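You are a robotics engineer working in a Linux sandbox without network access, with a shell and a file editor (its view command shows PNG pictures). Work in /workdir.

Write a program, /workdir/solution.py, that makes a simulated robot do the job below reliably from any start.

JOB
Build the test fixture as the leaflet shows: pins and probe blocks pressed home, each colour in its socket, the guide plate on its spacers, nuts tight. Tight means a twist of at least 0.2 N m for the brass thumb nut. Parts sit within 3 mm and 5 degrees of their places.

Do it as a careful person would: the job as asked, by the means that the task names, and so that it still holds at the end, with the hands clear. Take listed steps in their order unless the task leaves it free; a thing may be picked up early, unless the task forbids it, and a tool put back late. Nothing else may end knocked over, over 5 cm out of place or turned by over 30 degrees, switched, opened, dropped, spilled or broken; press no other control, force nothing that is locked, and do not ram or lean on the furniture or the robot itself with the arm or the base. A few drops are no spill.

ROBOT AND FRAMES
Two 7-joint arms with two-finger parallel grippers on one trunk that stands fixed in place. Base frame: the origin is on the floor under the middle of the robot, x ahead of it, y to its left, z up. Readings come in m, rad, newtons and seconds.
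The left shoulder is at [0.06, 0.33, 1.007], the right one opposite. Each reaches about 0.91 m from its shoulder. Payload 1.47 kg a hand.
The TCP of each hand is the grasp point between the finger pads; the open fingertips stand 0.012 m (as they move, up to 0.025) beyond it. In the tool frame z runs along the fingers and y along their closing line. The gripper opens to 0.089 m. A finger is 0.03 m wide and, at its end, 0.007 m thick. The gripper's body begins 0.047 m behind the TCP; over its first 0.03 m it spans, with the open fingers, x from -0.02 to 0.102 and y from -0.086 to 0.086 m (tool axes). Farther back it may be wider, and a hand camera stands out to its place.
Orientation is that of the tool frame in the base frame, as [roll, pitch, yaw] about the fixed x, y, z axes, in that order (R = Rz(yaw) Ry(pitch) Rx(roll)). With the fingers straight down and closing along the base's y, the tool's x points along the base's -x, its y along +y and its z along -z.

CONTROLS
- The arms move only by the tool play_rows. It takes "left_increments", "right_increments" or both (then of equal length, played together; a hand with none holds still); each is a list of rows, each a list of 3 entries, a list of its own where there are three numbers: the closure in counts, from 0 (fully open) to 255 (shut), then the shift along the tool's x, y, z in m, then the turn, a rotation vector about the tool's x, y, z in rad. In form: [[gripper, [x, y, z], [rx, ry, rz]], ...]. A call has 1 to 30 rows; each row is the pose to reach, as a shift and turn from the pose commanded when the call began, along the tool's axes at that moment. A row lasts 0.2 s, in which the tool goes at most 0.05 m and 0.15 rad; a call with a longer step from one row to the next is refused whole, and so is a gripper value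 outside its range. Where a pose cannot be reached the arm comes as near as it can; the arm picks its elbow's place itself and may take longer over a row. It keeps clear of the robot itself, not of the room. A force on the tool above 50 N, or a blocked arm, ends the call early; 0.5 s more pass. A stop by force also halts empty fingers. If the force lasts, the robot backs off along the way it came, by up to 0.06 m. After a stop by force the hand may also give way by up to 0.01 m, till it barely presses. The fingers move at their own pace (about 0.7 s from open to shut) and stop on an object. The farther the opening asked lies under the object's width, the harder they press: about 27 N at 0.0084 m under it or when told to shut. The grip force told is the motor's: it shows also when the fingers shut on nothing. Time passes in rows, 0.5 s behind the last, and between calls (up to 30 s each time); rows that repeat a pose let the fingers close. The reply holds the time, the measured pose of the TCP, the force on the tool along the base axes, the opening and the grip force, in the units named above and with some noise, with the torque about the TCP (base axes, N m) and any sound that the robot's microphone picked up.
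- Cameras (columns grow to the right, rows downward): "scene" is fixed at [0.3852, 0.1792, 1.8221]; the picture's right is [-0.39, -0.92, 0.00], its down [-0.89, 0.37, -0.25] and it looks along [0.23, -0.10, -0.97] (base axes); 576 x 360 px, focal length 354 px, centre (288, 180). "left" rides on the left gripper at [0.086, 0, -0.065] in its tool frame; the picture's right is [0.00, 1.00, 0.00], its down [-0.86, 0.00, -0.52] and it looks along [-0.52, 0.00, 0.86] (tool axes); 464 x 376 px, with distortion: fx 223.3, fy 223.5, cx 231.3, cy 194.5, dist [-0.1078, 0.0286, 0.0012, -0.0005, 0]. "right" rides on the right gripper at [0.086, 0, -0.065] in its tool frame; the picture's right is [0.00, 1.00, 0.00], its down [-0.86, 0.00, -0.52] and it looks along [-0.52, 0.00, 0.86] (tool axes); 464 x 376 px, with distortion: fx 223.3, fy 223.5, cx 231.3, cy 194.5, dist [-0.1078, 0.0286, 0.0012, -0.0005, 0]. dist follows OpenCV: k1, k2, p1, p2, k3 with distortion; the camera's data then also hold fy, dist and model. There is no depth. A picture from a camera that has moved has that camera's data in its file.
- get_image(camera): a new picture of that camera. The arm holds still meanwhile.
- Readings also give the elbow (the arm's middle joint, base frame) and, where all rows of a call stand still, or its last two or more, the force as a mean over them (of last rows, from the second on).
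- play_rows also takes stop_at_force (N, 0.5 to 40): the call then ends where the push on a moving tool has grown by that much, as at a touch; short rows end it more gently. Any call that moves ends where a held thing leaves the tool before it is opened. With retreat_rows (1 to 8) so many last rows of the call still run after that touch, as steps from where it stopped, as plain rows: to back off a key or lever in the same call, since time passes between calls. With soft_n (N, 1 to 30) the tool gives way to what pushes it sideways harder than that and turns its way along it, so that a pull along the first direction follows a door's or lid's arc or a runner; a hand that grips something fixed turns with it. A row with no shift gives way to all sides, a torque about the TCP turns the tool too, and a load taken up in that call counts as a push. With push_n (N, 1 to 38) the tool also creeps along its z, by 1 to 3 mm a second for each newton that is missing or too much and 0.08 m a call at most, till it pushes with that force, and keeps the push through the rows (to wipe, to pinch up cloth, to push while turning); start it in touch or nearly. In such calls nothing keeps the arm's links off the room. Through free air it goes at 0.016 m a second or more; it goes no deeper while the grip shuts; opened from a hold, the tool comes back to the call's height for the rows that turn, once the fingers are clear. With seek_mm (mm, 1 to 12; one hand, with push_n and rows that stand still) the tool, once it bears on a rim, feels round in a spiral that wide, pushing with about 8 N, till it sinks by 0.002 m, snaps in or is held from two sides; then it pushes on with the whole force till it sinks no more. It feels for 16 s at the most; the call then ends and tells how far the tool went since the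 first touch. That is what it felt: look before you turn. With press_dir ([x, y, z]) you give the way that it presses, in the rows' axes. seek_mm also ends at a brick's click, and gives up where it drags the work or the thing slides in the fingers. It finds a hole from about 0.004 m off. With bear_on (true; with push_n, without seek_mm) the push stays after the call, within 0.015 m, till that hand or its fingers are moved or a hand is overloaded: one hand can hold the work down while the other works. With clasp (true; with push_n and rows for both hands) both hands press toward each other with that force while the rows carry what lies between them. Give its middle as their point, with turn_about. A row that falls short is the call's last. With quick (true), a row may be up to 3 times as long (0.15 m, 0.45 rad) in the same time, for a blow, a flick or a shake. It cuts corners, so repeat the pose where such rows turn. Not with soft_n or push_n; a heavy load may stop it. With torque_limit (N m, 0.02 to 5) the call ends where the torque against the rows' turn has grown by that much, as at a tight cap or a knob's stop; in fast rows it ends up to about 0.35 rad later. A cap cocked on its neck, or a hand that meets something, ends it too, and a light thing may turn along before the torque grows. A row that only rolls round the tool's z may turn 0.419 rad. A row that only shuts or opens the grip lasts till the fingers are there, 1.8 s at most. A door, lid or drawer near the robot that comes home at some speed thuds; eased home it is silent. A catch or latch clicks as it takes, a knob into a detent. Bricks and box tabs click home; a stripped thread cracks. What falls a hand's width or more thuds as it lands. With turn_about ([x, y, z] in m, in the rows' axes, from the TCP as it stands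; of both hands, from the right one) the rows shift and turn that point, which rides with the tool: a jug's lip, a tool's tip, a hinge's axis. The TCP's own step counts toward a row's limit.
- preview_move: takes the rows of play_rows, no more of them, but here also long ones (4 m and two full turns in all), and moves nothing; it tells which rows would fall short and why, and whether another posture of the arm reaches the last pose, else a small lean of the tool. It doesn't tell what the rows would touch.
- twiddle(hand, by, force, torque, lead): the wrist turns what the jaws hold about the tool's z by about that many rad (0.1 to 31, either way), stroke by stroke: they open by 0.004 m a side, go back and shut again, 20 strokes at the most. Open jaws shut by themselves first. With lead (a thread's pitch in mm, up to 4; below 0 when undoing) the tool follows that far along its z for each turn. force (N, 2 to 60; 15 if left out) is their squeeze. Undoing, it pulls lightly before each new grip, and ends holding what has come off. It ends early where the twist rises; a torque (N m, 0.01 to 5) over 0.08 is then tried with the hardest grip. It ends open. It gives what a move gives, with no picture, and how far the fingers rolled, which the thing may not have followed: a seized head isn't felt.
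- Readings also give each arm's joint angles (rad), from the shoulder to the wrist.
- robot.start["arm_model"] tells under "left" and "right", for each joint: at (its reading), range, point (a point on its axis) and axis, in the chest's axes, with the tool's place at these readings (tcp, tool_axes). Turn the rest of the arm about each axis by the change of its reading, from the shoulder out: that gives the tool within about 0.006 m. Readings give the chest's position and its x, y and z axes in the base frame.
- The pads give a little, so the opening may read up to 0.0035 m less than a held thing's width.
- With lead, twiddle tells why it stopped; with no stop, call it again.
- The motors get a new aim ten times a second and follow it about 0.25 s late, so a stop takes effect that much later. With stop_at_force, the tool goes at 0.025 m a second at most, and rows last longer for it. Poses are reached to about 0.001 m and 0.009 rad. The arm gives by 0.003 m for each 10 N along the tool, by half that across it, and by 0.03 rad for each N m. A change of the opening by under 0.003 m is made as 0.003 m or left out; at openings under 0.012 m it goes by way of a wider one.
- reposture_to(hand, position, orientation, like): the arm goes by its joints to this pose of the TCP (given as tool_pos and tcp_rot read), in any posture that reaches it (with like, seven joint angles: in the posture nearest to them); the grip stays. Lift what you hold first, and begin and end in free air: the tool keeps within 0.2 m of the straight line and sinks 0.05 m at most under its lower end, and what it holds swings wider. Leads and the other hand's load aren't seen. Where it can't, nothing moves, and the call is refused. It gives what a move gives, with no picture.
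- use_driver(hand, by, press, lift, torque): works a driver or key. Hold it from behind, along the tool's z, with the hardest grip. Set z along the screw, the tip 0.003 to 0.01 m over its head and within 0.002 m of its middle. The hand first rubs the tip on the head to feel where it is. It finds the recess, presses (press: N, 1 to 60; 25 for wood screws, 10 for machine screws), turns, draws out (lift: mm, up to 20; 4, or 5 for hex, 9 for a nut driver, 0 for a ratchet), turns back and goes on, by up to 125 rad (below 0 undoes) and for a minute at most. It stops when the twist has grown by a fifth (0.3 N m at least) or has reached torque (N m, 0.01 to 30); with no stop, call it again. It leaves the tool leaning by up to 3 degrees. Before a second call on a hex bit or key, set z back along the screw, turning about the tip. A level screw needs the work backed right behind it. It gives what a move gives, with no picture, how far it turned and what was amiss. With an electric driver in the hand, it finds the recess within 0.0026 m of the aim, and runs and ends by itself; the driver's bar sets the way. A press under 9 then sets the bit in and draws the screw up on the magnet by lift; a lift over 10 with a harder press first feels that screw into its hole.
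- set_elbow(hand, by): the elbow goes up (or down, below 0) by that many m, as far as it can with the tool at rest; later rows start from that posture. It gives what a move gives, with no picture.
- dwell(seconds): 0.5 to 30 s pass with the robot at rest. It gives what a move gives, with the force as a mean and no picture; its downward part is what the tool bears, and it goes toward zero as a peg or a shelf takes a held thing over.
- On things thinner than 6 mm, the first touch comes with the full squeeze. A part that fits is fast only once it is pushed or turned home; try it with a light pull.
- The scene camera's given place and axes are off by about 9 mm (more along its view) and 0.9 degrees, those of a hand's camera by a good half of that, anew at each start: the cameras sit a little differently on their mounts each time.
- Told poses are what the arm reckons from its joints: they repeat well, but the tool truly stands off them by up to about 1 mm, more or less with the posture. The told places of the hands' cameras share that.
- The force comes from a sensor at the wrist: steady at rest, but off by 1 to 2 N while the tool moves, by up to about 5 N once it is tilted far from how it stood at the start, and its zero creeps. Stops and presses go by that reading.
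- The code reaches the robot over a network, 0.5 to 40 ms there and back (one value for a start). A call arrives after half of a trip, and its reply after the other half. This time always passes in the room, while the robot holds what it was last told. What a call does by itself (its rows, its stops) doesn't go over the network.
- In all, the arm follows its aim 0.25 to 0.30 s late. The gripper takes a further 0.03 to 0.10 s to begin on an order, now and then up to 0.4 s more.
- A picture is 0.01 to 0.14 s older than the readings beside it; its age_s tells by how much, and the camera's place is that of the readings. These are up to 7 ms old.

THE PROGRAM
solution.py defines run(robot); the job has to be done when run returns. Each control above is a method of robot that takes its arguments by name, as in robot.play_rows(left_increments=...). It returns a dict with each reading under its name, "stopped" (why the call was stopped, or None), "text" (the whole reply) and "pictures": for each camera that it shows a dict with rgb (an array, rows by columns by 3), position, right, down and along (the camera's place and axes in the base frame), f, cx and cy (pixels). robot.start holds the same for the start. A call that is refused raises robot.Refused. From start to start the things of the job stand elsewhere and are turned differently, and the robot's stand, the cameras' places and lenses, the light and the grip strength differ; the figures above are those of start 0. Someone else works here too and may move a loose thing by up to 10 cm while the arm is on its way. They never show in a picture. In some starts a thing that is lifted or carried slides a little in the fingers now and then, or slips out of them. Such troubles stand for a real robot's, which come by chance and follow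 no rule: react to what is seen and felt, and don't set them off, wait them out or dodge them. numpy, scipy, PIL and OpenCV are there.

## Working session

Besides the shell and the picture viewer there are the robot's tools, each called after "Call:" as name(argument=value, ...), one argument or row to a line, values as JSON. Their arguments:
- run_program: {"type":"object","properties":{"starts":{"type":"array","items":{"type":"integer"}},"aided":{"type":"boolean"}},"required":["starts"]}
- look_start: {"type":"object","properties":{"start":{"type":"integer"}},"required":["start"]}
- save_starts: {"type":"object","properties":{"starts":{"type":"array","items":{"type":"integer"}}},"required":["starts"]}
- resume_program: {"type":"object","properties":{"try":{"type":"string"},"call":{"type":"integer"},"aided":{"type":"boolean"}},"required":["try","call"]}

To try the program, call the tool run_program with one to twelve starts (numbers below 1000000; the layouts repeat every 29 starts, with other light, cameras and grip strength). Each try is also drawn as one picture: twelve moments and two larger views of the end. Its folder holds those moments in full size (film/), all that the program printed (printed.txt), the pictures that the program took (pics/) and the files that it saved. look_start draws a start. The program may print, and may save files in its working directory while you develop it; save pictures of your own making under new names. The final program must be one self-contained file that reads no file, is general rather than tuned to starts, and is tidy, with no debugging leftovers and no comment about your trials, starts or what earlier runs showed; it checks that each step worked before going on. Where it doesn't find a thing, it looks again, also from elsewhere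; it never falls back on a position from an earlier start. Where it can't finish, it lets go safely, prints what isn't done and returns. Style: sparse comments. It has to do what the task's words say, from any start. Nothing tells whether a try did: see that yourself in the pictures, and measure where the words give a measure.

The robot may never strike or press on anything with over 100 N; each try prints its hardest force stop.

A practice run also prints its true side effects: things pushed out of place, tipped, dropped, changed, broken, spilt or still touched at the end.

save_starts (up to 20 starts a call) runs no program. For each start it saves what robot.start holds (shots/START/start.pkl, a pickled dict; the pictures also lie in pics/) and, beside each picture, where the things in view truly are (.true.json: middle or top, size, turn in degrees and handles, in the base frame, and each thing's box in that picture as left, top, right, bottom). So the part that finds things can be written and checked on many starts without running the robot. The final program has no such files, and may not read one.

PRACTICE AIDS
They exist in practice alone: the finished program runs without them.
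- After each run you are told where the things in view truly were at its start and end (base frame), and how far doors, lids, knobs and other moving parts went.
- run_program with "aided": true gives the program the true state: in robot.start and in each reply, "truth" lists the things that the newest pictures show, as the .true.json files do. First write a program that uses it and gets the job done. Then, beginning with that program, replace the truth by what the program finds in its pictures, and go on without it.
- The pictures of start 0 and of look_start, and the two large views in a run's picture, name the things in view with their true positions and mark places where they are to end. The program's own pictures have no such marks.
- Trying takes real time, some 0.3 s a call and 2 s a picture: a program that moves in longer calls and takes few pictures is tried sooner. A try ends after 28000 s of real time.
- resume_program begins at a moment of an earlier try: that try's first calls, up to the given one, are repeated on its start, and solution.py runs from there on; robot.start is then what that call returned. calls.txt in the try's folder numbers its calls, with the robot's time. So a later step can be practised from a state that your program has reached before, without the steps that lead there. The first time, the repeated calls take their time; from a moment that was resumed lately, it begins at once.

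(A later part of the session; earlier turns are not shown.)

```bash
cd /workdir && cat src/e_arm.py
```

```text
class Terrain:
    """A height map in millimetre cells, and how far a hand stays above it."""
    SIZE = 1000, 1600
    CORNER = np.array([-0.45, -0.8])

    def __init__(self, kit, bodies, clutter=None):
        self.origin = kit[:2, 3] + self.CORNER
        self.heights = np.full(self.SIZE, kit[2, 3] + TABLE * MM, np.float32)
        if clutter is not None:
            self.heights += clutter
        prisms = np.concatenate([carry(pose, shape.corners) for shape, pose in bodies])
        for corners in sorted(prisms, key=lambda c: c[:, 2].max()):
            hull = cv2.convexHull(np.round((corners[:, :2] - self.origin) / MM)[:, ::-1].astype(np.int32))
            cv2.fillConvexPoly(self.heights, hull, corners[:, 2].max())
        self.grown = {0: self.heights}

    def height(self, points, margin=0):
        """The height under the points, with things widened by a margin in mm; a negative one drops small things."""
        if margin not in self.grown:
            kind = cv2.MORPH_ELLIPSE if 1 < margin < 6 else cv2.MORPH_RECT
            brush = cv2.getStructuringElement(kind, (2 * abs(margin) + 1,) * 2)
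            self.grown[margin] = cv2.morphologyEx(self.heights, cv2.MORPH_DILATE if margin > 0 else cv2.MORPH_OPEN, brush)
        cells = ((points[..., :2] - self.origin) / MM + 0.5).astype(np.int32)
        return self.grown[margin][cells[..., 0].clip(0, self.SIZE[0] - 1), cells[..., 1].clip(0, self.SIZE[1] - 1)]

    def gap(self, poses, points, margin):
        placed = carry(poses, points)
        return (placed[..., 2] - self.height(placed, margin)).min(-1)

    def rested(self, poses, points):
        return shifted(poses, -self.gap(poses, points, 0)[..., None] * UP)


@cache
def hand_skin(opening, step):
    """Points on the finger ends and on the rest of a hand whose opening is given in mm."""
    prisms = finger_prisms(opening * MM)
    ends = prisms[:2] + prisms[6:8]
    return Shape(ends, 50).skin(step * MM), Shape([p for p in prisms if p not in ends] + HOUSING, 50).skin(14 * MM)


def leaning(z, yaw):
    """The tool along z, with the camera towards yaw as it would be with the tool straight down."""
    down = frame(heading(yaw), -UP)
    axis = np.cross(-UP, z)
    return motion(0, unit(axis) * np.arccos(np.clip(-z[..., 2:], -1, 1))) @ down


def slanted(lean, way):
    return heading(way) * np.sin(lean)[..., None] - UP * np.cos(lean)[..., None]


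def yaw_of(pose):
    return bearing((inverse(leaning(pose[..., :3, 2], 0.0)) @ pose)[..., :3, 0] * [1, -1, 1])


def distance(a, b):
    """How many rows it takes from one pose to the other."""
    change = inverse(a) @ b
    angle = np.arccos(np.clip((np.trace(change, axis1=-2, axis2=-1) - 2) / 2, -1, 1))
    return np.maximum(np.linalg.norm(change[..., :3, 3], axis=-1) / 0.044, angle / 0.135)


def straight(a, b):
    change, share = inverse(a) @ b, np.linspace(0, 1, 200)[:, None]
    return a @ motion(share * change[:3, 3], share * twist(change))


def paced(path, pace=1.0):
    """Rows along a finely sampled path, slowing at its end."""
    way = np.r_[0, np.cumsum(distance(path[:-1], path[1:]))] / pace
    rest = np.r_[0, 0.2, np.arange(0.75, way[-1] + 1)]
    rest = rest[:np.searchsorted(rest, way[-1]) + 1]
    marks = way[-1] * (1 - rest[-2::-1] / rest[-1]) if len(rest) > 1 else way[-1:]
    return list(path[np.minimum(np.searchsorted(way, marks), len(path) - 1)])


class Arm:
    def __init__(self, robot, name):
        self.robot, self.name, self.side = robot, name, 1 if name == 'left' else -1
        model = robot.start['arm_model'][name]
        points, axes = np.array(model['point']), np.array(model['axis'])
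        self.shoulder = points[0] + robot.start['chest position']
        self.upper = np.linalg.norm(points[3] - points[0])
        self.fore = np.linalg.norm(points[4] - points[3])
        self.kink = np.arccos(abs(unit(points[4] - points[3]) @ axes[4]))
        hand = np.array(model['tcp']) - points[4]
        self.length = hand @ model['tool_axes'][2]
        self.offset = np.sqrt(hand @ hand - self.length ** 2)
        self.bias = np.zeros(3)
        self.read(robot.start)
        self.mount = inverse(self.pose) @ camera_pose(robot.start['pictures'][name])
        self.aim, self.grip, self.parked = self.pose, self.opening, False

    def read(self, reply):
        self.reply = reply
        turn = Rotation.from_euler('xyz', reply[self.name + '_tcp_rot']).as_rotvec()
        self.pose = motion(reply[self.name + '_tool_pos'] + self.bias, turn)
        self.opening = reply[self.name + '_opening']
        self.force = np.array(reply[self.name + '_contact_force'])
        self.last_joint = -self.side * reply[self.name + '_joint angles'][6]

    def correct(self, by):
        self.bias, self.pose, self.aim = self.bias + by, shifted(self.pose, by), shifted(self.aim, by)

    def posture(self, poses):
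        """With the elbow up: the spare reach, and the wrist's swivel, bend and spin."""
        x, z = poses[..., :3, 0], poses[..., :3, 2]
        flange = poses[..., :3, 3] - self.length * z - self.shoulder
        fore = unit(flange * [1, 1, 0])
        for _ in range(6):
            out = unit(fore - dot(fore, z)[..., None] * z)
            wrist = flange - self.offset * out
            span = np.linalg.norm(wrist, axis=-1)
            inner = np.arccos(np.clip((span ** 2 + self.fore ** 2 - self.upper ** 2) / (2 * span * self.fore), -1, 1))
            pitch = (np.arcsin(wrist[..., 2] / span) - inner - self.kink)[..., None]
            fore = unit(wrist * [1, 1, 0]) * np.cos(pitch) + UP * np.sin(pitch)
        swivel = np.arccos(np.clip(dot(unit(np.cross(fore, z)), unit(np.cross(UP, fore))), -1, 1))
        bend = np.arccos(np.clip(dot(fore, z), -1, 1))
        spin = np.arctan2(dot(np.cross(out, x), z), dot(out, x))
        return self.upper + self.fore - span, swivel, bend, spin

    def strain(self, poses):
        """0 for easy poses, growing towards the arm's limits and infinite beyond them."""
        spare, swivel, bend, spin = self.posture(poses)
        near = np.stack([(0.03 - spare) / 0.024, (spare - 0.36) / 0.08, (swivel - 1.6) / 0.6,
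                         (0.7 - bend) / 0.35, (bend - 2.2) / 0.5, (np.abs(spin) - 2.1) / 0.62]).clip(0)
        return np.where(near.max(0) > 1, np.inf, (near ** 2).sum(0))

    def play(self, poses, grips=None, **options):
        """Runs through the poses and returns why the arm stopped early, if it did."""
        grips = [self.grip] * len(poses) if grips is None else grips
        self.parked = False
        for first in range(0, len(poses), 30):
            changes = inverse(self.aim) @ np.array(poses[first:first + 30])
            rows = [[int(round(255 * (1 - min(grip / STROKE, 1)))), change[:3, 3].tolist(), twist(change).tolist()]
                    for grip, change in zip(grips[first:], changes)]
            self.read(self.robot.play_rows(**{self.name + '_increments': rows}, **options))
            self.aim, self.grip = self.aim @ changes[-1], grips[first + len(rows) - 1]
            if self.reply['stopped'] or 'push_n' in options:
                self.aim = self.pose
                return self.reply['stopped']
        return None

    def off_aim(self):
        change = inverse(self.aim) @ self.pose
        return max(np.linalg.norm(change[:3, 3]) / (1.3 * MM), np.linalg.norm(twist(change)) / 0.014)

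    def settle(self):
        """Waits for a lagging arm and makes up for a lasting offset from its aim."""
        target = self.aim
        for _ in range(4):
            if self.off_aim() < 1:
                return True
            before = self.pose
            self.play([self.aim])
            if self.off_aim() > 1 and distance(before, self.pose) < 0.025:
                self.aim = self.pose
                self.play(paced(straight(self.aim, target)))
        return self.off_aim() < 2.5

    def move(self, target, pace=1.0, **options):
        return self.play(paced(straight(self.aim, target), pace), **options)

    def set_grip(self, opening):
        self.play([self.aim], [opening])

    def route(self, target, terrain, load=None):
        """Up, over the terrain like a taut string, and down; the last joint never passes its stop."""
        share = np.linspace(0, 1, 400)
        ends = np.array([self.aim, target])
        places = ends[0, :3, 3] + share[:, None] * (ends[1, :3, 3] - ends[0, :3, 3])
        tools = unit(ends[0, :3, 2] + share[:, None] * (ends[1, :3, 2] - ends[0, :3, 2]))
        yaws = yaw_of(ends)

        def turned(by):
            return shifted(leaning(tools, yaws[0] + share * by), places)

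        def last_spin(path):
            spin = np.unwrap(self.posture(path)[3])
            return abs(spin[-1] - spin[0] + self.last_joint + wrap(spin[0] - self.last_joint))
        path = min((turned(wrap(yaws[1] - yaws[0]) + k * 2 * np.pi) for k in (0, 1, -1)), key=last_spin)
        if terrain is not None:
            points = np.concatenate([*hand_skin(round(max(self.opening, self.grip) / MM), 8)] + [load] * (load is not None))
            checked = np.linspace(0, 399, int(6 * distance(*ends)) + 8).astype(int)
            least = places[checked, 2] + np.maximum(12 * MM - terrain.gap(path[checked], points, 8), 0)
            path[:, 2, 3] = np.interp(share, *upper_hull(share[checked], least))
        legs = straight(ends[0], path[0]), path, straight(path[-1], ends[1])
        return [row for leg in legs if leg is path or distance(leg[0], leg[-1]) > 0.02 for row in paced(leg)]

    def travel(self, target, terrain, load=None, opening=None):
        rows = self.route(target, terrain, load)
        grips = None if opening is None else [self.grip] * (len(rows) // 2) + [opening] * (len(rows) - len(rows) // 2)
        return not self.play(rows, grips) and self.settle()

    def vantages(self, target, span, terrain, sight=-UP, spin=None):
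        """Poses, the best first, from which the camera sees the target along about the given line of sight."""
        lean, way, yaw = (grid(np.arange(2, 55, 10), np.arange(0, 360, 20), np.arange(0, 360, 20)) * DEG).T
        tools = leaning(slanted(lean, way), yaw)
        rays = tools[:, :3, :3] @ self.mount[:3, :3] @ unit(np.array([0, -0.15, 1]))
        poses = shifted(tools, target - span * rays - (tools @ self.mount)[:, :3, 3])
        cost = self.strain(poses) + 40 * (1 - rays @ unit(sight))
        cost += np.abs(self.posture(poses)[3] - (self.last_joint if spin is None else spin)) * (0.3 if spin is None else 3)
        points = np.concatenate(hand_skin(round(self.opening / MM), 8))
        order = np.argsort(cost)[:min(400, np.isfinite(cost).sum())]
        return poses[order][terrain.gap(poses[order], points, 15) > 15 * MM]

    def look(self):
        self.play([self.aim])
        picture = self.robot.get_image(camera=self.name)['pictures'][self.name]
        return View(picture, self.pose, self.mount, Shape(finger_prisms(self.opening) + HOUSING[:1], 50))


def upper_hull(xs, ys):
    hull = []
    for x, y in zip(xs, ys):
        while len(hull) > 1 and (hull[-1][1] - hull[-2][1]) * (x - hull[-2][0]) <= (y - hull[-2][1]) * (hull[-1][0] - hull[-2][0]):
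            hull.pop()
        hull.append((x, y))
    return np.transpose(hull)
```

```bash
cd /workdir && cat src/f_parts.py
```

```text
class Form:
    """A kind of small part. Its z axis points up when it is fitted, and its origin is where it is gripped."""

    def __init__(self, prisms, enough, extras=(), square=False, shiny=False, reversible=False):
        self.enough, self.square, self.reversible = enough, square, reversible
        self.shape, self.sketch = Shape([*prisms, *extras], 1.5), Shape(prisms, 2, shiny=shiny)
        self.skin = self.shape.skin(4 * MM)
        self.half = self.shape.half[0]
        self.foot, self.head = -self.skin[:, 2].min(), self.skin[:, 2].max()


BLOCK = Form([box(0, 0, 9, 9, -8, 8), box(0, 0, 6, 6, -16, -8)], 0.4, square=True,
             extras=[rod(x, y, 1, 8, 23) for x, y in grid((-4.5, 4.5), (-4.5, 4.5))])
PIN = Form([rod(0, 0, 7, -7, 7), rod(0, 0, 3, -17, -7), rod(0, 0, 2.5, 7, 29)], 0.3, shiny=True)
SPACER = Form([rod(0, 0, 8.7, -16, 16, 4.5)], 0.45, reversible=True)
NUT = Form([rod(0, 0, 12.6, -8, 8, 4)], 0.5, reversible=True)
COLOURS = 'blue', 'red', 'yellow'
FORMS = {'pin': PIN, 'blue block': BLOCK, 'red block': BLOCK, 'yellow block': BLOCK, 'spacer': SPACER, 'nut': NUT}


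class Part:
    def __init__(self, name, pose, views=()):
        self.name, self.pose, self.views = name, pose, list(views)
        self.form = FORMS[name]
        self.shape = self.form.shape

    @property
    def place(self):
        return self.pose[:3, 3]


def hues(colours):
    red, green, blue = np.moveaxis(colours / (colours.max(-1, keepdims=True) + 10), -1, 0)
    return {'red': red - np.maximum(green, blue), 'green': green - np.maximum(red, blue),
            'blue': blue - np.maximum(red, green), 'yellow': np.minimum(red, green) - blue}


def named(form, pose, views):
    """What a part of this form is called, going by its colour; None where the colour rules it out."""
    inside = carry(pose, grid(*[(-0.55, 0, 0.55)] * 3) * form.half)
    colours = np.concatenate([sample(view.rgb, view.project(inside)) for view in views])
    tones = {name: np.median(tone) for name, tone in hues(colours).items()}
    colour = max(COLOURS, key=tones.get)
    if form is BLOCK:
        return colour + ' block' if tones[colour] > 0.25 else None
    if form is NUT:
        return 'nut' if tones['yellow'] > 0.15 else None
    return None if tones[colour] > 0.3 else 'pin' if form is PIN else 'spacer'


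class Evidence:
    """The edges around a spot in a few views, with those of known bodies toned down."""

    def __init__(self, spot, masks, bodies):
        self.spot, self.views, self.bodies = spot, list(masks), bodies
        self.narrow = [view.soft * (1 - np.float32(0.65) * mask) for view, mask in masks.items()]
        self.wide = [blur(field, 0.35 / np.linalg.norm(view.eye - spot)) for view, field in zip(self.views, self.narrow)]

    def scores(self, form, poses, fields):
        """For poses close to the first: the length in pixels of the form's edges that is confirmed, and their whole length."""
        found = length = 0.0
        for view, field in zip(self.views, fields):
            middles, normals, lengths = view.trace(carry(poses[:, None], view.outline(form.sketch, poses[0], self.bodies)))
            found, length = found + dot(view.response(field, middles, normals), lengths), length + lengths.sum(-1)
        return found, length

    def guesses(self, form, terrain):
        """Resting poses near the spot, the most promising first."""
        yaws = np.arange(0, 180 if form.reversible else 360, 20)
        angles = [grid(yaws[:5 if form.square else 1], [0], [0]), grid(yaws, [90, 55] if form.square else [90], [0])]
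        found = []
        for turn in Rotation.from_euler('ZYZ', np.concatenate(angles), degrees=True).as_rotvec():
            poses = terrain.rested(motion(self.spot + np.r_[[0 * UP], level_shifts(15, 3)], turn), form.skin)
            confirmed, length = self.scores(form, poses, self.wide)
            merit = confirmed - 0.05 * length
            found.append((merit.max(), poses[merit.argmax()]))
        return [pose for _, pose in sorted(found, key=lambda f: -f[0])]

    def refine(self, form, pose, spread, terrain=None, axes=np.eye(6)):
        """Tries poses at random around the best so far; with a terrain they rest on it. Gives pose, share and length."""
        random, mean = np.random.default_rng(0), np.zeros(6)
        for fields in [self.wide] * 3 + [self.narrow] * 4:
            trials = mean + np.r_[[0 * mean], random.standard_normal((120, 6))] * spread
            poses = self._tried(form, pose, trials @ axes, terrain)
            confirmed, length = self.scores(form, poses, fields)
            best = trials[np.argsort(0.1 * length - confirmed)[:12]]
            mean, spread = best.mean(0), 0.8 * best.std(0) + 0.2 * spread
        poses = self._tried(form, pose, mean[None] @ axes, terrain)
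        confirmed, length = self.scores(form, poses, self.narrow)
        return poses[0], confirmed[0] / (length[0] + 10), length[0]

    @staticmethod
    def _tried(form, pose, trials, terrain):
        if not form.square:
            trials[:, 3:] -= np.outer(trials[:, 3:] @ pose[:3, 2], pose[:3, 2])
        poses = nudged(pose, trials)
        return poses if terrain is None else shifted(terrain.rested(poses, form.skin), trials[:, :3] * UP)

    def resting(self, form, guess, terrain):
        """The better of a level and a leaning pose near the guess."""
        leant = self.refine(form, guess, spread_of(2.5, 0.7, 13, 8), terrain)
        level = self.refine(form, levelled(form, leant[0]), spread_of(1.5, 0.3, 0, 4), terrain)
        return level if level[1] > 0.93 * leant[1] else leant

    def identify(self, forms, terrain):
        """The part that explains these edges best, if any does well enough."""
        best = 0, None
        for form in forms:
            for guess in [g for g in self.guesses(form, terrain)[:6] if named(form, g, self.views)][:3]:
                pose, share, length = self.resting(form, guess, terrain)
                name, merit = named(form, pose, self.views), (share - 0.5 * form.enough) * length
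                log(f'      {name} {share:.2f} {length:.0f} {merit:.0f}')
                if name and share > form.enough and merit > best[0]:
                    best = merit, Part(name, pose, self.views)
                    best[1].share = share
        return best[1]


def levelled(form, pose):
    """The nearest pose in which the part stands or lies flat."""
    axis = pose[:3, 2]
    if abs(axis[2]) > 0.75:
        return frame(unit(pose[:3, 0] * [1, 1, 0]), UP * np.sign(axis[2]), pose[:3, 3])
    return frame(UP, unit(axis * [1, 1, 0]), pose[:3, 3])


def knottiness(view, mask):
    """How much the edges outside the mask look like small things rather than lines."""
    field = view.soft * (1 - mask)
    strength = np.linalg.norm(field, axis=-1)
    return blur(strength ** 2, 4) - np.linalg.norm(blur(field * strength[..., None], 4), axis=-1)


def detect(views, points, terrain, bodies, wanted):
    """Parts over the points that the bodies do not account for, and the spots that remain unclear."""
    masks = {view: view.accounted(bodies + [(view.fingers, view.carrier)]) for view in views}
    solids = [(Shape(shape.prisms[k:k + 1], 500), pose) for k, (shape, pose) in zip((1, 0), bodies)]
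    pixels = {view: view.project(points) for view in views}
    weights = {view: view.shows(points, solids, 8) * (0.25 / np.linalg.norm(points - view.eye, axis=1)) ** 4 for view in views}
    knots = {view: sample(knottiness(view, masks[view]), pixels[view]) for view in views}
    parts, unclear, untried = [], [], np.ones(len(points))
    while len(parts) < wanted:
        signs = untried * sum(weights[view] * knots[view] for view in views) / (sum(weights.values()) + 0.1)
        index = signs.argmax()
        if signs[index] < 0.12:
            break
        spot = points[index]
        near = [view for view in sorted(views, key=lambda v: -weights[v][index])[:4] if weights[view][index]]
        part = Evidence(spot, {view: masks[view] for view in near}, solids).identify((BLOCK, NUT, SPACER, PIN), terrain)
        log(f'   spot {signs[index]:.2f}', (spot - bodies[0][1][:3, 3]) * 1e3, part and (part.name, round(part.share, 2)))
        untried[np.linalg.norm(points - spot, axis=1) < (8 if part else 18) * MM] = 0
        if part is None:
            unclear.append(spot)
            continue
        parts.append(part)
        for view in views:
            if view.shows(part.place[None], border=-30)[0]:
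                masks[view] |= view.accounted([(part.shape, part.pose)])
                knots[view] = sample(knottiness(view, masks[view]), pixels[view])
    return parts, unclear
```

```bash
cd /workdir && cat src/g_survey.py src/h_scene.py; cat dv.py dev_tail.py dev_survey.py p4.py
```

```text
def top_view(view, corner, cells):
    """The picture as it falls on a level grid; cells that it does not cover are black."""
    points = grid(np.arange(cells[0]) * CELL, np.arange(cells[1]) * CELL, [0.0]) + corner
    return (sample(view.rgb, view.project(points)) * view.shows(points)[:, None]).reshape(*cells, 3)


def find_deck(view):
    """Where a level rectangle of the deck's size and tint stands out most from its surroundings."""
    corner = np.array([0.2, -0.7, DECK_HEIGHT])
    tints = hues(top_view(view, corner, (230, 350)))['yellow'].clip(0, 0.3)
    offsets, best = level_shifts(160, CELL / MM), []
    for yaw in np.arange(-30, 31, 3) * DEG:
        beyond = (np.abs(carry(motion(0, -yaw * UP), offsets)) - KIT.half[1]).max(1).reshape(81, 81)
        rim = (beyond > 0) & (beyond < 20 * MM)
        scores = cv2.filter2D(tints, -1, ((beyond <= 0) / (beyond <= 0).sum() - rim / rim.sum()).astype(np.float32))
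        cell = np.unravel_index(scores.argmax(), scores.shape)
        best.append((scores.max(), motion(corner + np.array([*cell, 0]) * CELL, yaw * UP)))
    score, pose = max(best, key=lambda b: b[0])
    return pose if score > 0.04 else None


def turned(pose, degrees):
    return [nudged(pose, np.r_[0, 0, 0, 0, 0, angle * DEG]) for angle in degrees]


def calibrate(views, kit, spread, search, bodies):
    """Corrects the mount of the camera that took these views, and returns where they put the kit."""
    guesses = turned(kit, np.arange(-4, 4.1) if search > 10 else [0])
    poses = [slide(KIT, guesses, view, level_shifts(search, 2), bodies) for view in views]
    values, spread, told = np.zeros(12), np.r_[spread, [6 * MM] * 3, [0.7 * DEG] * 3], views[0].mount
    for reach, slacks in ((3, (20, 5, 2)), (3, (1,)), (2, (0.7,)), (1, (0.5,)), (1, (0.5,))):
        seen = [Sighting(view, KIT, pose, reach, bodies) for view, pose in zip(views, poses)]
        weights = np.concatenate([s.weights for s in seen])

        def misfit(trial):
            moved, mount = nudged(kit, trial[:6]), told @ motion(trial[6:9], trial[9:])
            return np.concatenate([s.misfit(moved, s.view.carrier @ mount) for s in seen]), weights
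        for slack in slacks:
            values = adjust(misfit, values, spread, slack)
        poses = [nudged(kit, values[:6])] * len(views)
        for view in views:
            view.mount = told @ motion(values[6:9], values[9:])
    return poses[0]


def green_patches(view, kit, height):
    """The middles of the large green patches in the view, supposing they lie at this height."""
    corner = kit[:3, 3] + [-0.3, -0.6, height * MM]
    green = cv2.morphologyEx(np.uint8(hues(top_view(view, corner, (200, 300)))['green'] > 0.08), cv2.MORPH_CLOSE, np.ones((5, 5)))
    _, _, sizes, middles = cv2.connectedComponentsWithStats(green)
    return [corner + np.r_[middles[k, ::-1], 0] * CELL for k in 1 + np.argsort(-sizes[1:, -1]) if sizes[k, -1] > 120]


def read_leaflet(view, kit):
    """The pose of the leaflet's drawing from above, and the colour that it shows for each socket."""
    dots = np.c_[SOCKETS, np.zeros(9)][:, None] * PANEL_SCALE * MM + level_shifts(1.2, 1.2)
    for middle in green_patches(view, kit, TABLE + PANEL_HEIGHT):
        guesses = turned(motion(middle, -LEAFLET_LEAN * Y), range(-48, 49, 6))
        pose = fit(PANEL, slide(PANEL, guesses, view, level_shifts(16, 2)), [view], (4, 2, 1), spread_of(5, 1, 2, 5))
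        if view.shows(carry(pose, PANEL.corners[0])).all() and agreement(PANEL, pose, [view])[0] > 0.45:
            tones = hues(sample(view.rgb, view.project(carry(pose, dots))).mean(1))
            names = [max(tones, key=lambda name: tones[name][k]) for k in range(9)]
            if all(names.count(name) == 3 for name in COLOURS):
                return pose, names
    return None


def find_clutter(views, kit, leaflet):
    """Assumed heights of whatever large things hide the table from all views, and the cells that are clear."""
    corner = kit[:3, 3] + [*Terrain.CORNER, TABLE * MM]
    bare = np.zeros([round(side * MM / CELL) for side in Terrain.SIZE], np.uint8)
    for view in views:
        colours = top_view(view, corner, bare.shape)
        blue = blur((colours[..., 2] - colours[..., 0]) / (colours.max(-1) + 20), 0.8)
        bare |= blue > max(0.6 * np.percentile(blue, 98), 0.15)

    def cells_of(shape, pose):
        outline = np.round((carry(pose, shape.corners.reshape(-1, 3)) - corner)[:, 1::-1] / CELL).astype(np.int32)
        return cv2.dilate(cv2.fillConvexPoly(0 * bare, cv2.convexHull(outline), 1), np.ones((5, 5)))
    bare |= cells_of(KIT, kit)
    front = np.argmax(np.r_[0, np.maximum.accumulate(np.where(bare[:, 60:-60].mean(1) > 0.3, 0, np.arange(len(bare))))][:100])
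    hidden = 1 - bare
    hidden[:front + 2] = 0
    hidden = cv2.morphologyEx(hidden, cv2.MORPH_OPEN, cv2.getStructuringElement(cv2.MORPH_ELLIPSE, (13, 13)))
    clear = 1 - cv2.dilate(hidden, np.ones((5, 5)))
    clear[:max(front - 2, 0)] = 0
    if leaflet is not None:
        hidden &= 1 - cv2.dilate(cells_of(LEAFLET, leaflet), np.ones((7, 7)))
    return cv2.resize(np.float32(cv2.dilate(hidden, np.ones((3, 3)))) * 0.08, Terrain.SIZE[::-1], interpolation=cv2.INTER_NEAREST), clear
class Scene:
    def __init__(self, robot):
        self.robot, self.arms = robot, [Arm(robot, 'left'), Arm(robot, 'right')]
        self.kit = self.clutter = self.plate = None
        self.parts = []

    def at(self, x, y, z):
        return self.kit @ motion(np.array([x, y, z]) * MM)

    def bodies(self, without=None):
        return [(KIT, self.kit), (PLATE_SHAPE, self.plate)] + [(p.shape, p.pose) for p in self.parts if p is not without]

    def terrain(self, without=None):
        return None if self.kit is None else Terrain(self.kit, self.bodies(without), self.clutter)

    def park(self, arm):
        if not arm.parked:
            arm.travel(shifted(leaning(-UP, arm.side * 0.8), arm.shoulder + [0.17, arm.side * 0.17, 0.05]), self.terrain())
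            arm.parked = True

    def use(self, arm):
        for other in self.arms:
            if other is not arm:
                self.park(other)

    def look_at(self, arm, target, span, sight=-UP, spin=None):
        self.use(arm)
        terrain = self.terrain()
        for pose in arm.vantages(target, span, terrain, sight, spin)[:1]:
            arm.travel(pose, terrain)
        return arm.look()

    def overview(self):
        for arm in sorted(self.arms, key=lambda a: -a.side * a.pose[1, 3]):
            self.park(arm)
        picture = self.robot.get_image(camera='scene')['pictures']['scene']
        return View(picture, camera_pose(picture), np.eye(4))

    def sweep(self, arm):
        return [self.look_at(arm, self.at(x, arm.side * y, BOARD)[:3, 3], 0.26, spin=spin) for x, y, spin in SWEEP]

    def find_kit(self):
        wide = self.overview()
        self.kit = find_slab(wide, deck_tint, DECK_HALF, DECK_HEIGHT)
        self.plate = self.at(*PLATE_REST)
        views = {}
        for arm in self.arms:
            views[arm] = [self.look_at(arm, self.kit[:3, 3], 0.26, spin=spin) for spin in (1.3, -1.3)]
            first = arm is self.arms[0]
            if first:
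                self.kit = find_slab(views[arm][0], deck_tint, DECK_HALF, DECK_HEIGHT)
                self.plate = self.at(*PLATE_REST)
            views[arm] += self.sweep(arm)
        views[arm] += [self.look_at(arm, self.at(230, y, -20)[:3, 3], 0.27, np.array([0.6, 0, -0.8])) for y in (-140, 20)]
        return wide, views
import json,glob,os,pickle,time
for _f in sorted(glob.glob('/workdir/src/[a-z]_*.py')): exec(compile(open(_f).read(),_f,'exec'))
CAM=frame(np.array([0,1.,0]),unit(np.array([-.5164,0,.8564])),np.array([.086,0,-.065]))
def loadpic(p):
    c=json.load(open(p+'.json')); c['rgb']=cv2.imread(p+'.png')[:,:,::-1].copy(); return c
def draw(view,linesets,s=3,crop=None):
    im=cv2.resize(np.clip(view.rgb,0,255).astype(np.uint8)[:,:,::-1],None,fx=s,fy=s,interpolation=cv2.INTER_CUBIC)
    for k,lines in enumerate(linesets):
        if not len(lines): continue
        e=(view.project(lines.mean(1))+.5+.5j)*s-.5-.5j
        for a in e: cv2.circle(im,(int(a.real*16),int(a.imag*16)),12,[(255,0,255),(0,0,255),(0,255,0),(255,255,0)][k%4],-1,cv2.LINE_AA,4)
    if crop is not None:
        x0,y0,x1,y1=[int(c*s) for c in crop]; P=400*s; im=cv2.copyMakeBorder(im,P,P,P,P,0)[y0+P:y1+P,x0+P:x1+P]
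    return im
def tile(ims,cols,dst):
    H=max(i.shape[0] for i in ims); W=max(i.shape[1] for i in ims)
    ims=[cv2.copyMakeBorder(i,0,H-i.shape[0],0,W-i.shape[1],0) for i in ims]
    while len(ims)%cols: ims.append(ims[0]*0)
    cv2.imwrite(dst,np.vstack([np.hstack(ims[i:i+cols]) for i in range(0,len(ims),cols)]))
np.set_printoptions(precision=2,suppress=True,linewidth=200)
def unpack(d):
    pic=dict(rgb=d['rgb'],f=d['focal'][0],fy=d['focal'][1],cx=d['centre'].real+.5,cy=d['centre'].imag+.5,dist=d['dist'])
    v=View(pic,d['carrier'],d['mount'],d['fingers'] and Shape(d['fingers'],50)); v.truth=d.get('truth'); v.arm=d.get('arm'); return v
def load_survey(p):
    d=pickle.load(open(p,'rb')); return unpack(d['wide']),[unpack(v) for v in d['views']],d['kit'],d['start']
def truth_of(wide,views):
    out=[]
    for t in [t for v in [wide]+views for t in (v.truth or [])]:
        if not any(o['name']==t['name'] and np.linalg.norm(np.subtract(o['centre'],t['centre']))<.004 for o in out): out.append(t)
    return out
def dataset(n):
    d=pickle.load(open(f'/workdir/data/{n}.pkl','rb')); return unpack(d['wide']),[unpack(v) for v in d['views']],d['kit'],d['truth'],d['start']
import pickle as _pickle, time as _time, traceback as _tb
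np.set_printoptions(precision=4, suppress=True, linewidth=200)
_LOG = open('log.txt', 'a')
def log(*a):
    print(*a, file=_LOG); _LOG.flush()
class Spy:
    def __init__(s, robot):
        s._r = robot; s.start = robot.start; s.Refused = robot.Refused; s.n = 0; s.truth = robot.start.get('truth'); s.t0 = _time.time(); s.t = 0
    def __getattr__(s, name):
        f = getattr(s._r, name)
        def call(**kw):
            r = f(**kw); s.n += 1; s.t = r.get('t', s.t)
            if r.get('truth'): s.truth = r['truth']
            short = {k: (len(v) if 'increments' in k else v) for k, v in kw.items()}
            hand = kw.get('hand') or kw.get('camera') or ('left' if 'left_increments' in kw else 'right')
            hand = 'right' if hand == 'scene' else hand
            log(f"  #{s.n} t={s.t:.0f} {name} {short} pos={r.get(hand + '_tool_pos')} op={r.get(hand + '_opening')} F={r.get(hand + '_contact_force')} q={np.round(r.get(hand + '_joint angles', 0), 1).tolist()}", r.get('stopped') or '', r.get('heard') or '')
            return r
        return call
def pack(view, truth=None):
    return dict(rgb=view.rgb.astype(np.uint8), carrier=view.carrier, focal=view.focal, centre=view.centre, dist=view.dist, mount=view.mount,
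                fingers=view.fingers and view.fingers.prisms, truth=truth)
def run(robot):
    spy = Spy(robot); data = []
    look = Arm.look
    def spied(arm):
        v = look(arm); data.append(dict(pack(v, spy.truth), arm=arm.name))
        log('   look', arm.name, 'posture', np.round(arm.posture(arm.pose), 2), 'last', arm.last_joint, 'off', arm.off_aim()); return v
    Arm.look = spied
    scene = Scene(spy)
    wide, views = scene.find_kit()
    _pickle.dump(dict(wide=pack(wide, robot.start.get('truth')), views=data, kit=scene.kit, start={k: v for k, v in robot.start.items() if k != 'pictures'}), open('survey.pkl', 'wb'))
    print('kit', scene.kit[:3, 3], 'calls', spy.n, 't', round(spy.t), 'real', round(_time.time() - spy.t0))
from dv import *
import dv,sys
def go(n):
    f=open(f'data/log{n}.txt','w'); dv.log=lambda *a:print(*a,file=f)
    wide,views,K,tr,st=dataset(n); t0=time.time()
    L=next(r for v in views[::-1] if (r:=read_leaflet(v,K)))[0]
    c,clear=find_clutter([wide]+views,K,L); views=views[:16]
    B=[(KIT,K),(PLATE_SHAPE,K@motion(np.array(PLATE_REST)*MM))]; T=Terrain(K,B)
    clear=cv2.erode(clear,np.ones((1,1)))
    pts=np.c_[np.argwhere(clear)*CELL+T.origin,np.zeros(int(clear.sum()))]; d=pts-K[:3,3]; pts=pts[(d[:,0]<.28)&(abs(d[:,1])<.52)]
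    pts[:,2]=T.height(pts,-20)+10*MM
    parts,unclear=detect(views,pts,T,B,19); rows={}
    for part in parts:
        cen=carry(part.pose,np.array([[0,0,(part.form.head-part.form.foot)/2]]))[0]
        t=min(tr,key=lambda t:np.linalg.norm(cen-t['centre'])); e=(cen-t['centre'])*1e3
        tilt=np.degrees(np.arccos(part.pose[2,2])); ok=np.linalg.norm(e)<15
        if ok: t['found']=t.get('found',0)+1
        dt=tilt-t['tilt'] if not part.form.reversible else abs(90-tilt)-abs(90-t['tilt'])
        bad=(ok and (np.linalg.norm(e)>2 or abs(dt)>6 or part.name.split()[0] not in t['name'])) or (not ok and part.name!='nut')
        rows.setdefault(part.name.split()[-1],[]).append(f"{part.share*100:.0f}"+(f"!({t['name'][:8]} e={e.round()} tilt {tilt:.0f}/{t['tilt']} at {((cen-K[:3,3])*1e3).round()[:2]})" if bad else ''))
    pickle.dump([(p.name,p.pose) for p in parts],open(f'data/p{n}.pkl','wb'))
    return f"{n} "+' | '.join(k+' '+' '.join(v) for k,v in sorted(rows.items()))+f"\n    unclear {len(unclear)} missing {[(t['name'],((t['centre']-K[:3,3])*1e3).round()[:2].tolist()) for t in tr if t.get('found')!=1 and 'plate' not in t['name']]} time {time.time()-t0:.0f}"
if __name__=='__main__':
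    for n in sys.argv[1:]: print(go(int(n)),flush=True)
```

```bash
cd /workdir; cat s6.py; cat build.py; nproc; free -g; ls data; ls shots | head -40; cat exp2.py | head -150
```

```text
from dv import *
import sys
def truth_of(wide,views):
    out=[]
    for t in [t for v in [wide]+views for t in (v.truth or [])]:
        if not any(o['name']==t['name'] and np.linalg.norm(np.subtract(o['centre'],t['centre']))<.004 for o in out): out.append(t)
    return out
for n in range(12):
    wide,views,kit,st=load_survey(f'runs/021_start{n}/survey.pkl'); tr=truth_of(wide,views)
    F=np.r_[np.array([t for t in tr if 'plate' in t['name']][0]['centre'][:2])-[.055,.2563],.804]
    t0=time.time(); res=[]
    for arm in('left','right'):
        vs=[v for v in views if v.arm==arm]; m0=vs[0].mount
        B=[(PLATE_SHAPE,kit@motion(np.array(PLATE_REST)*MM))]
        k=calibrate(vs,kit,spread_of(20,8,.1,4),B); dm=inverse(m0)@vs[0].mount
        res.append(k)
        d=np.array([(fit(KIT,k,[v],(2,1),spread_of(1,.6,.001,.001),B)-k)[:3,3] for v in vs])
        print(n,arm[0],(k[:3,3]-F)*1e3,twist(k)/DEG,dm[:3,3]*1e3,twist(dm)/DEG,'ag',np.round([agreement(KIT,k,[v],B)[0] for v in vs],1).min(),'reg',np.abs(d).max(0)*1e3)
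    print('   ',len(tr),sum('nut' in t['name'] for t in tr),round(time.time()-t0,1),[ (t['size'],t['tilt']) for t in tr if 'leaflet' in t['name']])
import glob,sys
parts=[open(f).read().strip('\n') for f in sorted(glob.glob('/workdir/src/*.py'))]
text='\n\n\n'.join(parts)+'\n'
for extra in sys.argv[1:]: text+='\n\n'+open('/workdir/'+extra).read()
open('/workdir/solution.py','w').write(text)
compile(text,'solution.py','exec'); print(len(text.splitlines()),'lines')
2
               total        used        free      shared  buff/cache   available
Mem:               3           0           3           0           0           3
Swap:              0           0           0
0.pkl
1.pkl
10.pkl
11.pkl
2.pkl
3.pkl
4.pkl
5.pkl
6.pkl
7.pkl
8.pkl
9.pkl
log3.txt
log9.txt
p3.pkl
p9.pkl
0
1
10
11
12
13
14
15
16
17
18
19
2
20
21
22
23
24
25
26
27
28
3
4
5
6
7
8
9
import sys; sys.path.insert(0,'/workdir')
from lib0 import *
Z=np.array([0,0,1.])
def dirv(a): return np.array([np.cos(np.radians(a)),np.sin(np.radians(a)),0])
def frame(x,z): return np.c_[x,np.cross(z,x),z]
def tr(b,tag,h='right',name=''):
    b.pic(h)
    print('   >>',tag,[(t['centre'],t['yaw'],t['tilt']) for t in b.last['truth'] if t['centre'][2]>.79 and t['name'].startswith(name)])
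def near(b,name,p):
    t=min([t for t in b.last['truth'] if t['name'].startswith(name)],key=lambda t:np.linalg.norm(np.array(t['centre'][:2])-p[:2])); return np.array(t['centre']),t['yaw']
def inc(b,h,d,n=1,**kw):
    R=pose(b.r,h)[1]; b.call('play_rows',h,**{h+'_increments':[[b.g[h],list(R.T@np.array(d)),[0,0,0]]]*n},**kw)
def profile(b,h,name):
    for i in range(22):
        inc(b,h,-Z*(.002 if i<4 else .001))
        if b.r[h+'_contact_force'][2]>5: break
    for k in range(5):
        inc(b,h,Z*(.0035+.0012*k)); print('   pull'); tr(b,'pull',h,name)
        if b.r[h+'_contact_force'][2]<-4.5: inc(b,h,-Z*.001); break
        inc(b,h,-Z*(.0047+.0012*k))
    tr(b,'end',h,name)
F=np.array([.595,-.021,.804])
```

View /workdir/start0/pics/000_scene.png

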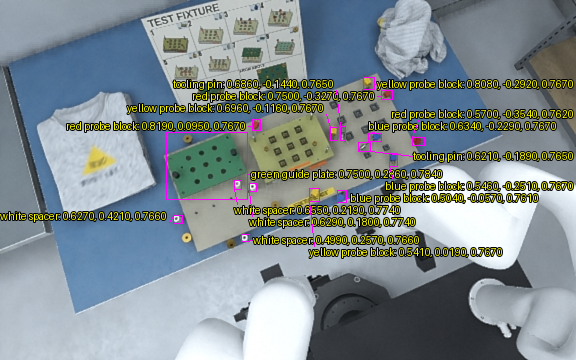

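```bash
cd /workdir && grep -l "data/" *.py; cat s7.py s8.py | head -60; cat p2.py; du -sh runs data shots; df -h . | tail -1; ls runs/010*; grep -n "seek\|push" runs/010_start*/calls.txt | cut -c1-260 | head -20
```

```text
dv.py
p4.py
p5.py
s7.py
from dv import *
import re
for n in range(12):
    d=pickle.load(open(f'runs/021_start{n}/survey.pkl','rb'))
    wide,views,kit,st=load_survey(f'runs/021_start{n}/survey.pkl'); tr=truth_of(wide,views)
    F=np.r_[np.array([t for t in tr if 'plate' in t['name']][0]['centre'][:2])-[.055,.256],.804]; K=motion(F)
    B=[(PLATE_SHAPE,K@motion(np.array(PLATE_REST)*MM))]
    for arm in('left','right'):
        vs=[v for v in views if v.arm==arm]
        for _ in range(2): k=calibrate(vs,K,spread_of(2,.002,.1,.1),B)
        for v in vs:
            k2=fit(KIT,k,[v],(2,1),spread_of(1,.6,.001,.001),B); v.carrier=K@inverse(k2)@v.carrier
        print(n,arm,(k[:3,3]-F)*1e3,twist(k)/DEG,np.round([agreement(KIT,K,[v],B)[0] for v in vs],1))
    calibrate([wide],K,spread_of(.01,.01,.001,.001),B)
    for v,e in zip([wide]+views,[d['wide']]+d['views']): e['carrier']=v.carrier; e['mount']=v.mount
    d['kit']=K; d['truth']=tr
    pickle.dump(d,open(f'data/{n}.pkl','wb'))
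print(views[3].truth[:3], len(views[3].truth))
from dv import *
ims=[]
for n in (1,3,5,8,9,10):
    wide,views,K,tr,st=dataset(n)
    for t in [t for t in tr if 'plate' not in t['name']][::1]:
        if 'block' in t['name'] and t['tilt']==90 and np.random.rand()<.75: continue
        if 'spacer' in t['name'] and np.random.rand()<.6: continue
        c=np.array(t['centre']); vs=sorted([v for v in views if v.shows(c[None]+[0,0,.005],[(KIT,K)],25)[0]],key=lambda v:np.linalg.norm(v.eye-c))
        for v in (vs+vs)[:3]:
            p=v.project(c); im=draw(v,[],2,(p.real-28,p.imag-28,p.real+28,p.imag+28))[:112,:112].copy(); ims.append(im)
        cv2.putText(ims[-3],f'{n} {t["tilt"]} n{len(vs)}',(2,10),0,.35,(0,0,255),1)
tile(ims,15,'v/a.png')
from dv import *
ims=[];cr=[]
for n in range(12):
    wide,views,K,tr,st=dataset(n); t0=time.time()
    res=[(i,r) for i,v in enumerate(views) if (r:=read_leaflet(v,K))]
    t1=time.time()
    print(n,round(t1-t0),[(i,''.join(c[0] for c in r[1]),int(100*agreement(PANEL,r[0],[views[i]])[0])) for i,r in res])
    L=None
    if res:
        i,(L,_)=max(res,key=lambda r:np.prod(agreement(PANEL,r[1][0],[views[r[0]]])))
        L2=fit(PANEL,L,[views[i] for i,_ in res],(3,2,1,1),spread_of(10,10,10,10))
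        print('    ',(L[:3,3]-K[:3,3])*1e3,(L2[:3,3]-K[:3,3])*1e3,Rotation.from_matrix(L[:3,:3]).as_euler('ZYX',degrees=True),Rotation.from_matrix(L2[:3,:3]).as_euler('ZYX',degrees=True))
        v=views[-1]; cr.append(draw(v,[carry(L2,PANEL.edges),carry(L2,Shape([box(110,107,155,215,0,0)],5).edges)],1))
    c,clear=find_clutter([wide]+views,K,L)
    T=Terrain(K,[(KIT,K)]+[(LEAFLET,L)]*(L is not None),c)
    h=cv2.resize(T.heights,(400,250),interpolation=cv2.INTER_AREA)
    im=top_view(wide,K[:3,3]+[*Terrain.CORNER,TABLE*MM],(250,400))[...,::-1]*.6
    im[...,2]+=np.clip((h-.75)*1200,0,150); im[...,1]+=(1-clear)*40
    ims.append(im.clip(0,255).astype(np.uint8)[::-1,::-1])
tile(ims,4,'v/a.png'); tile(cr,4,'v/b.png')
384M	runs
116M	data
70M	shots
/dev/vda        252G  2.0G   80G   3% /
calls.txt
film
film.png
log.txt
pics
printed.txt
solution.py
```

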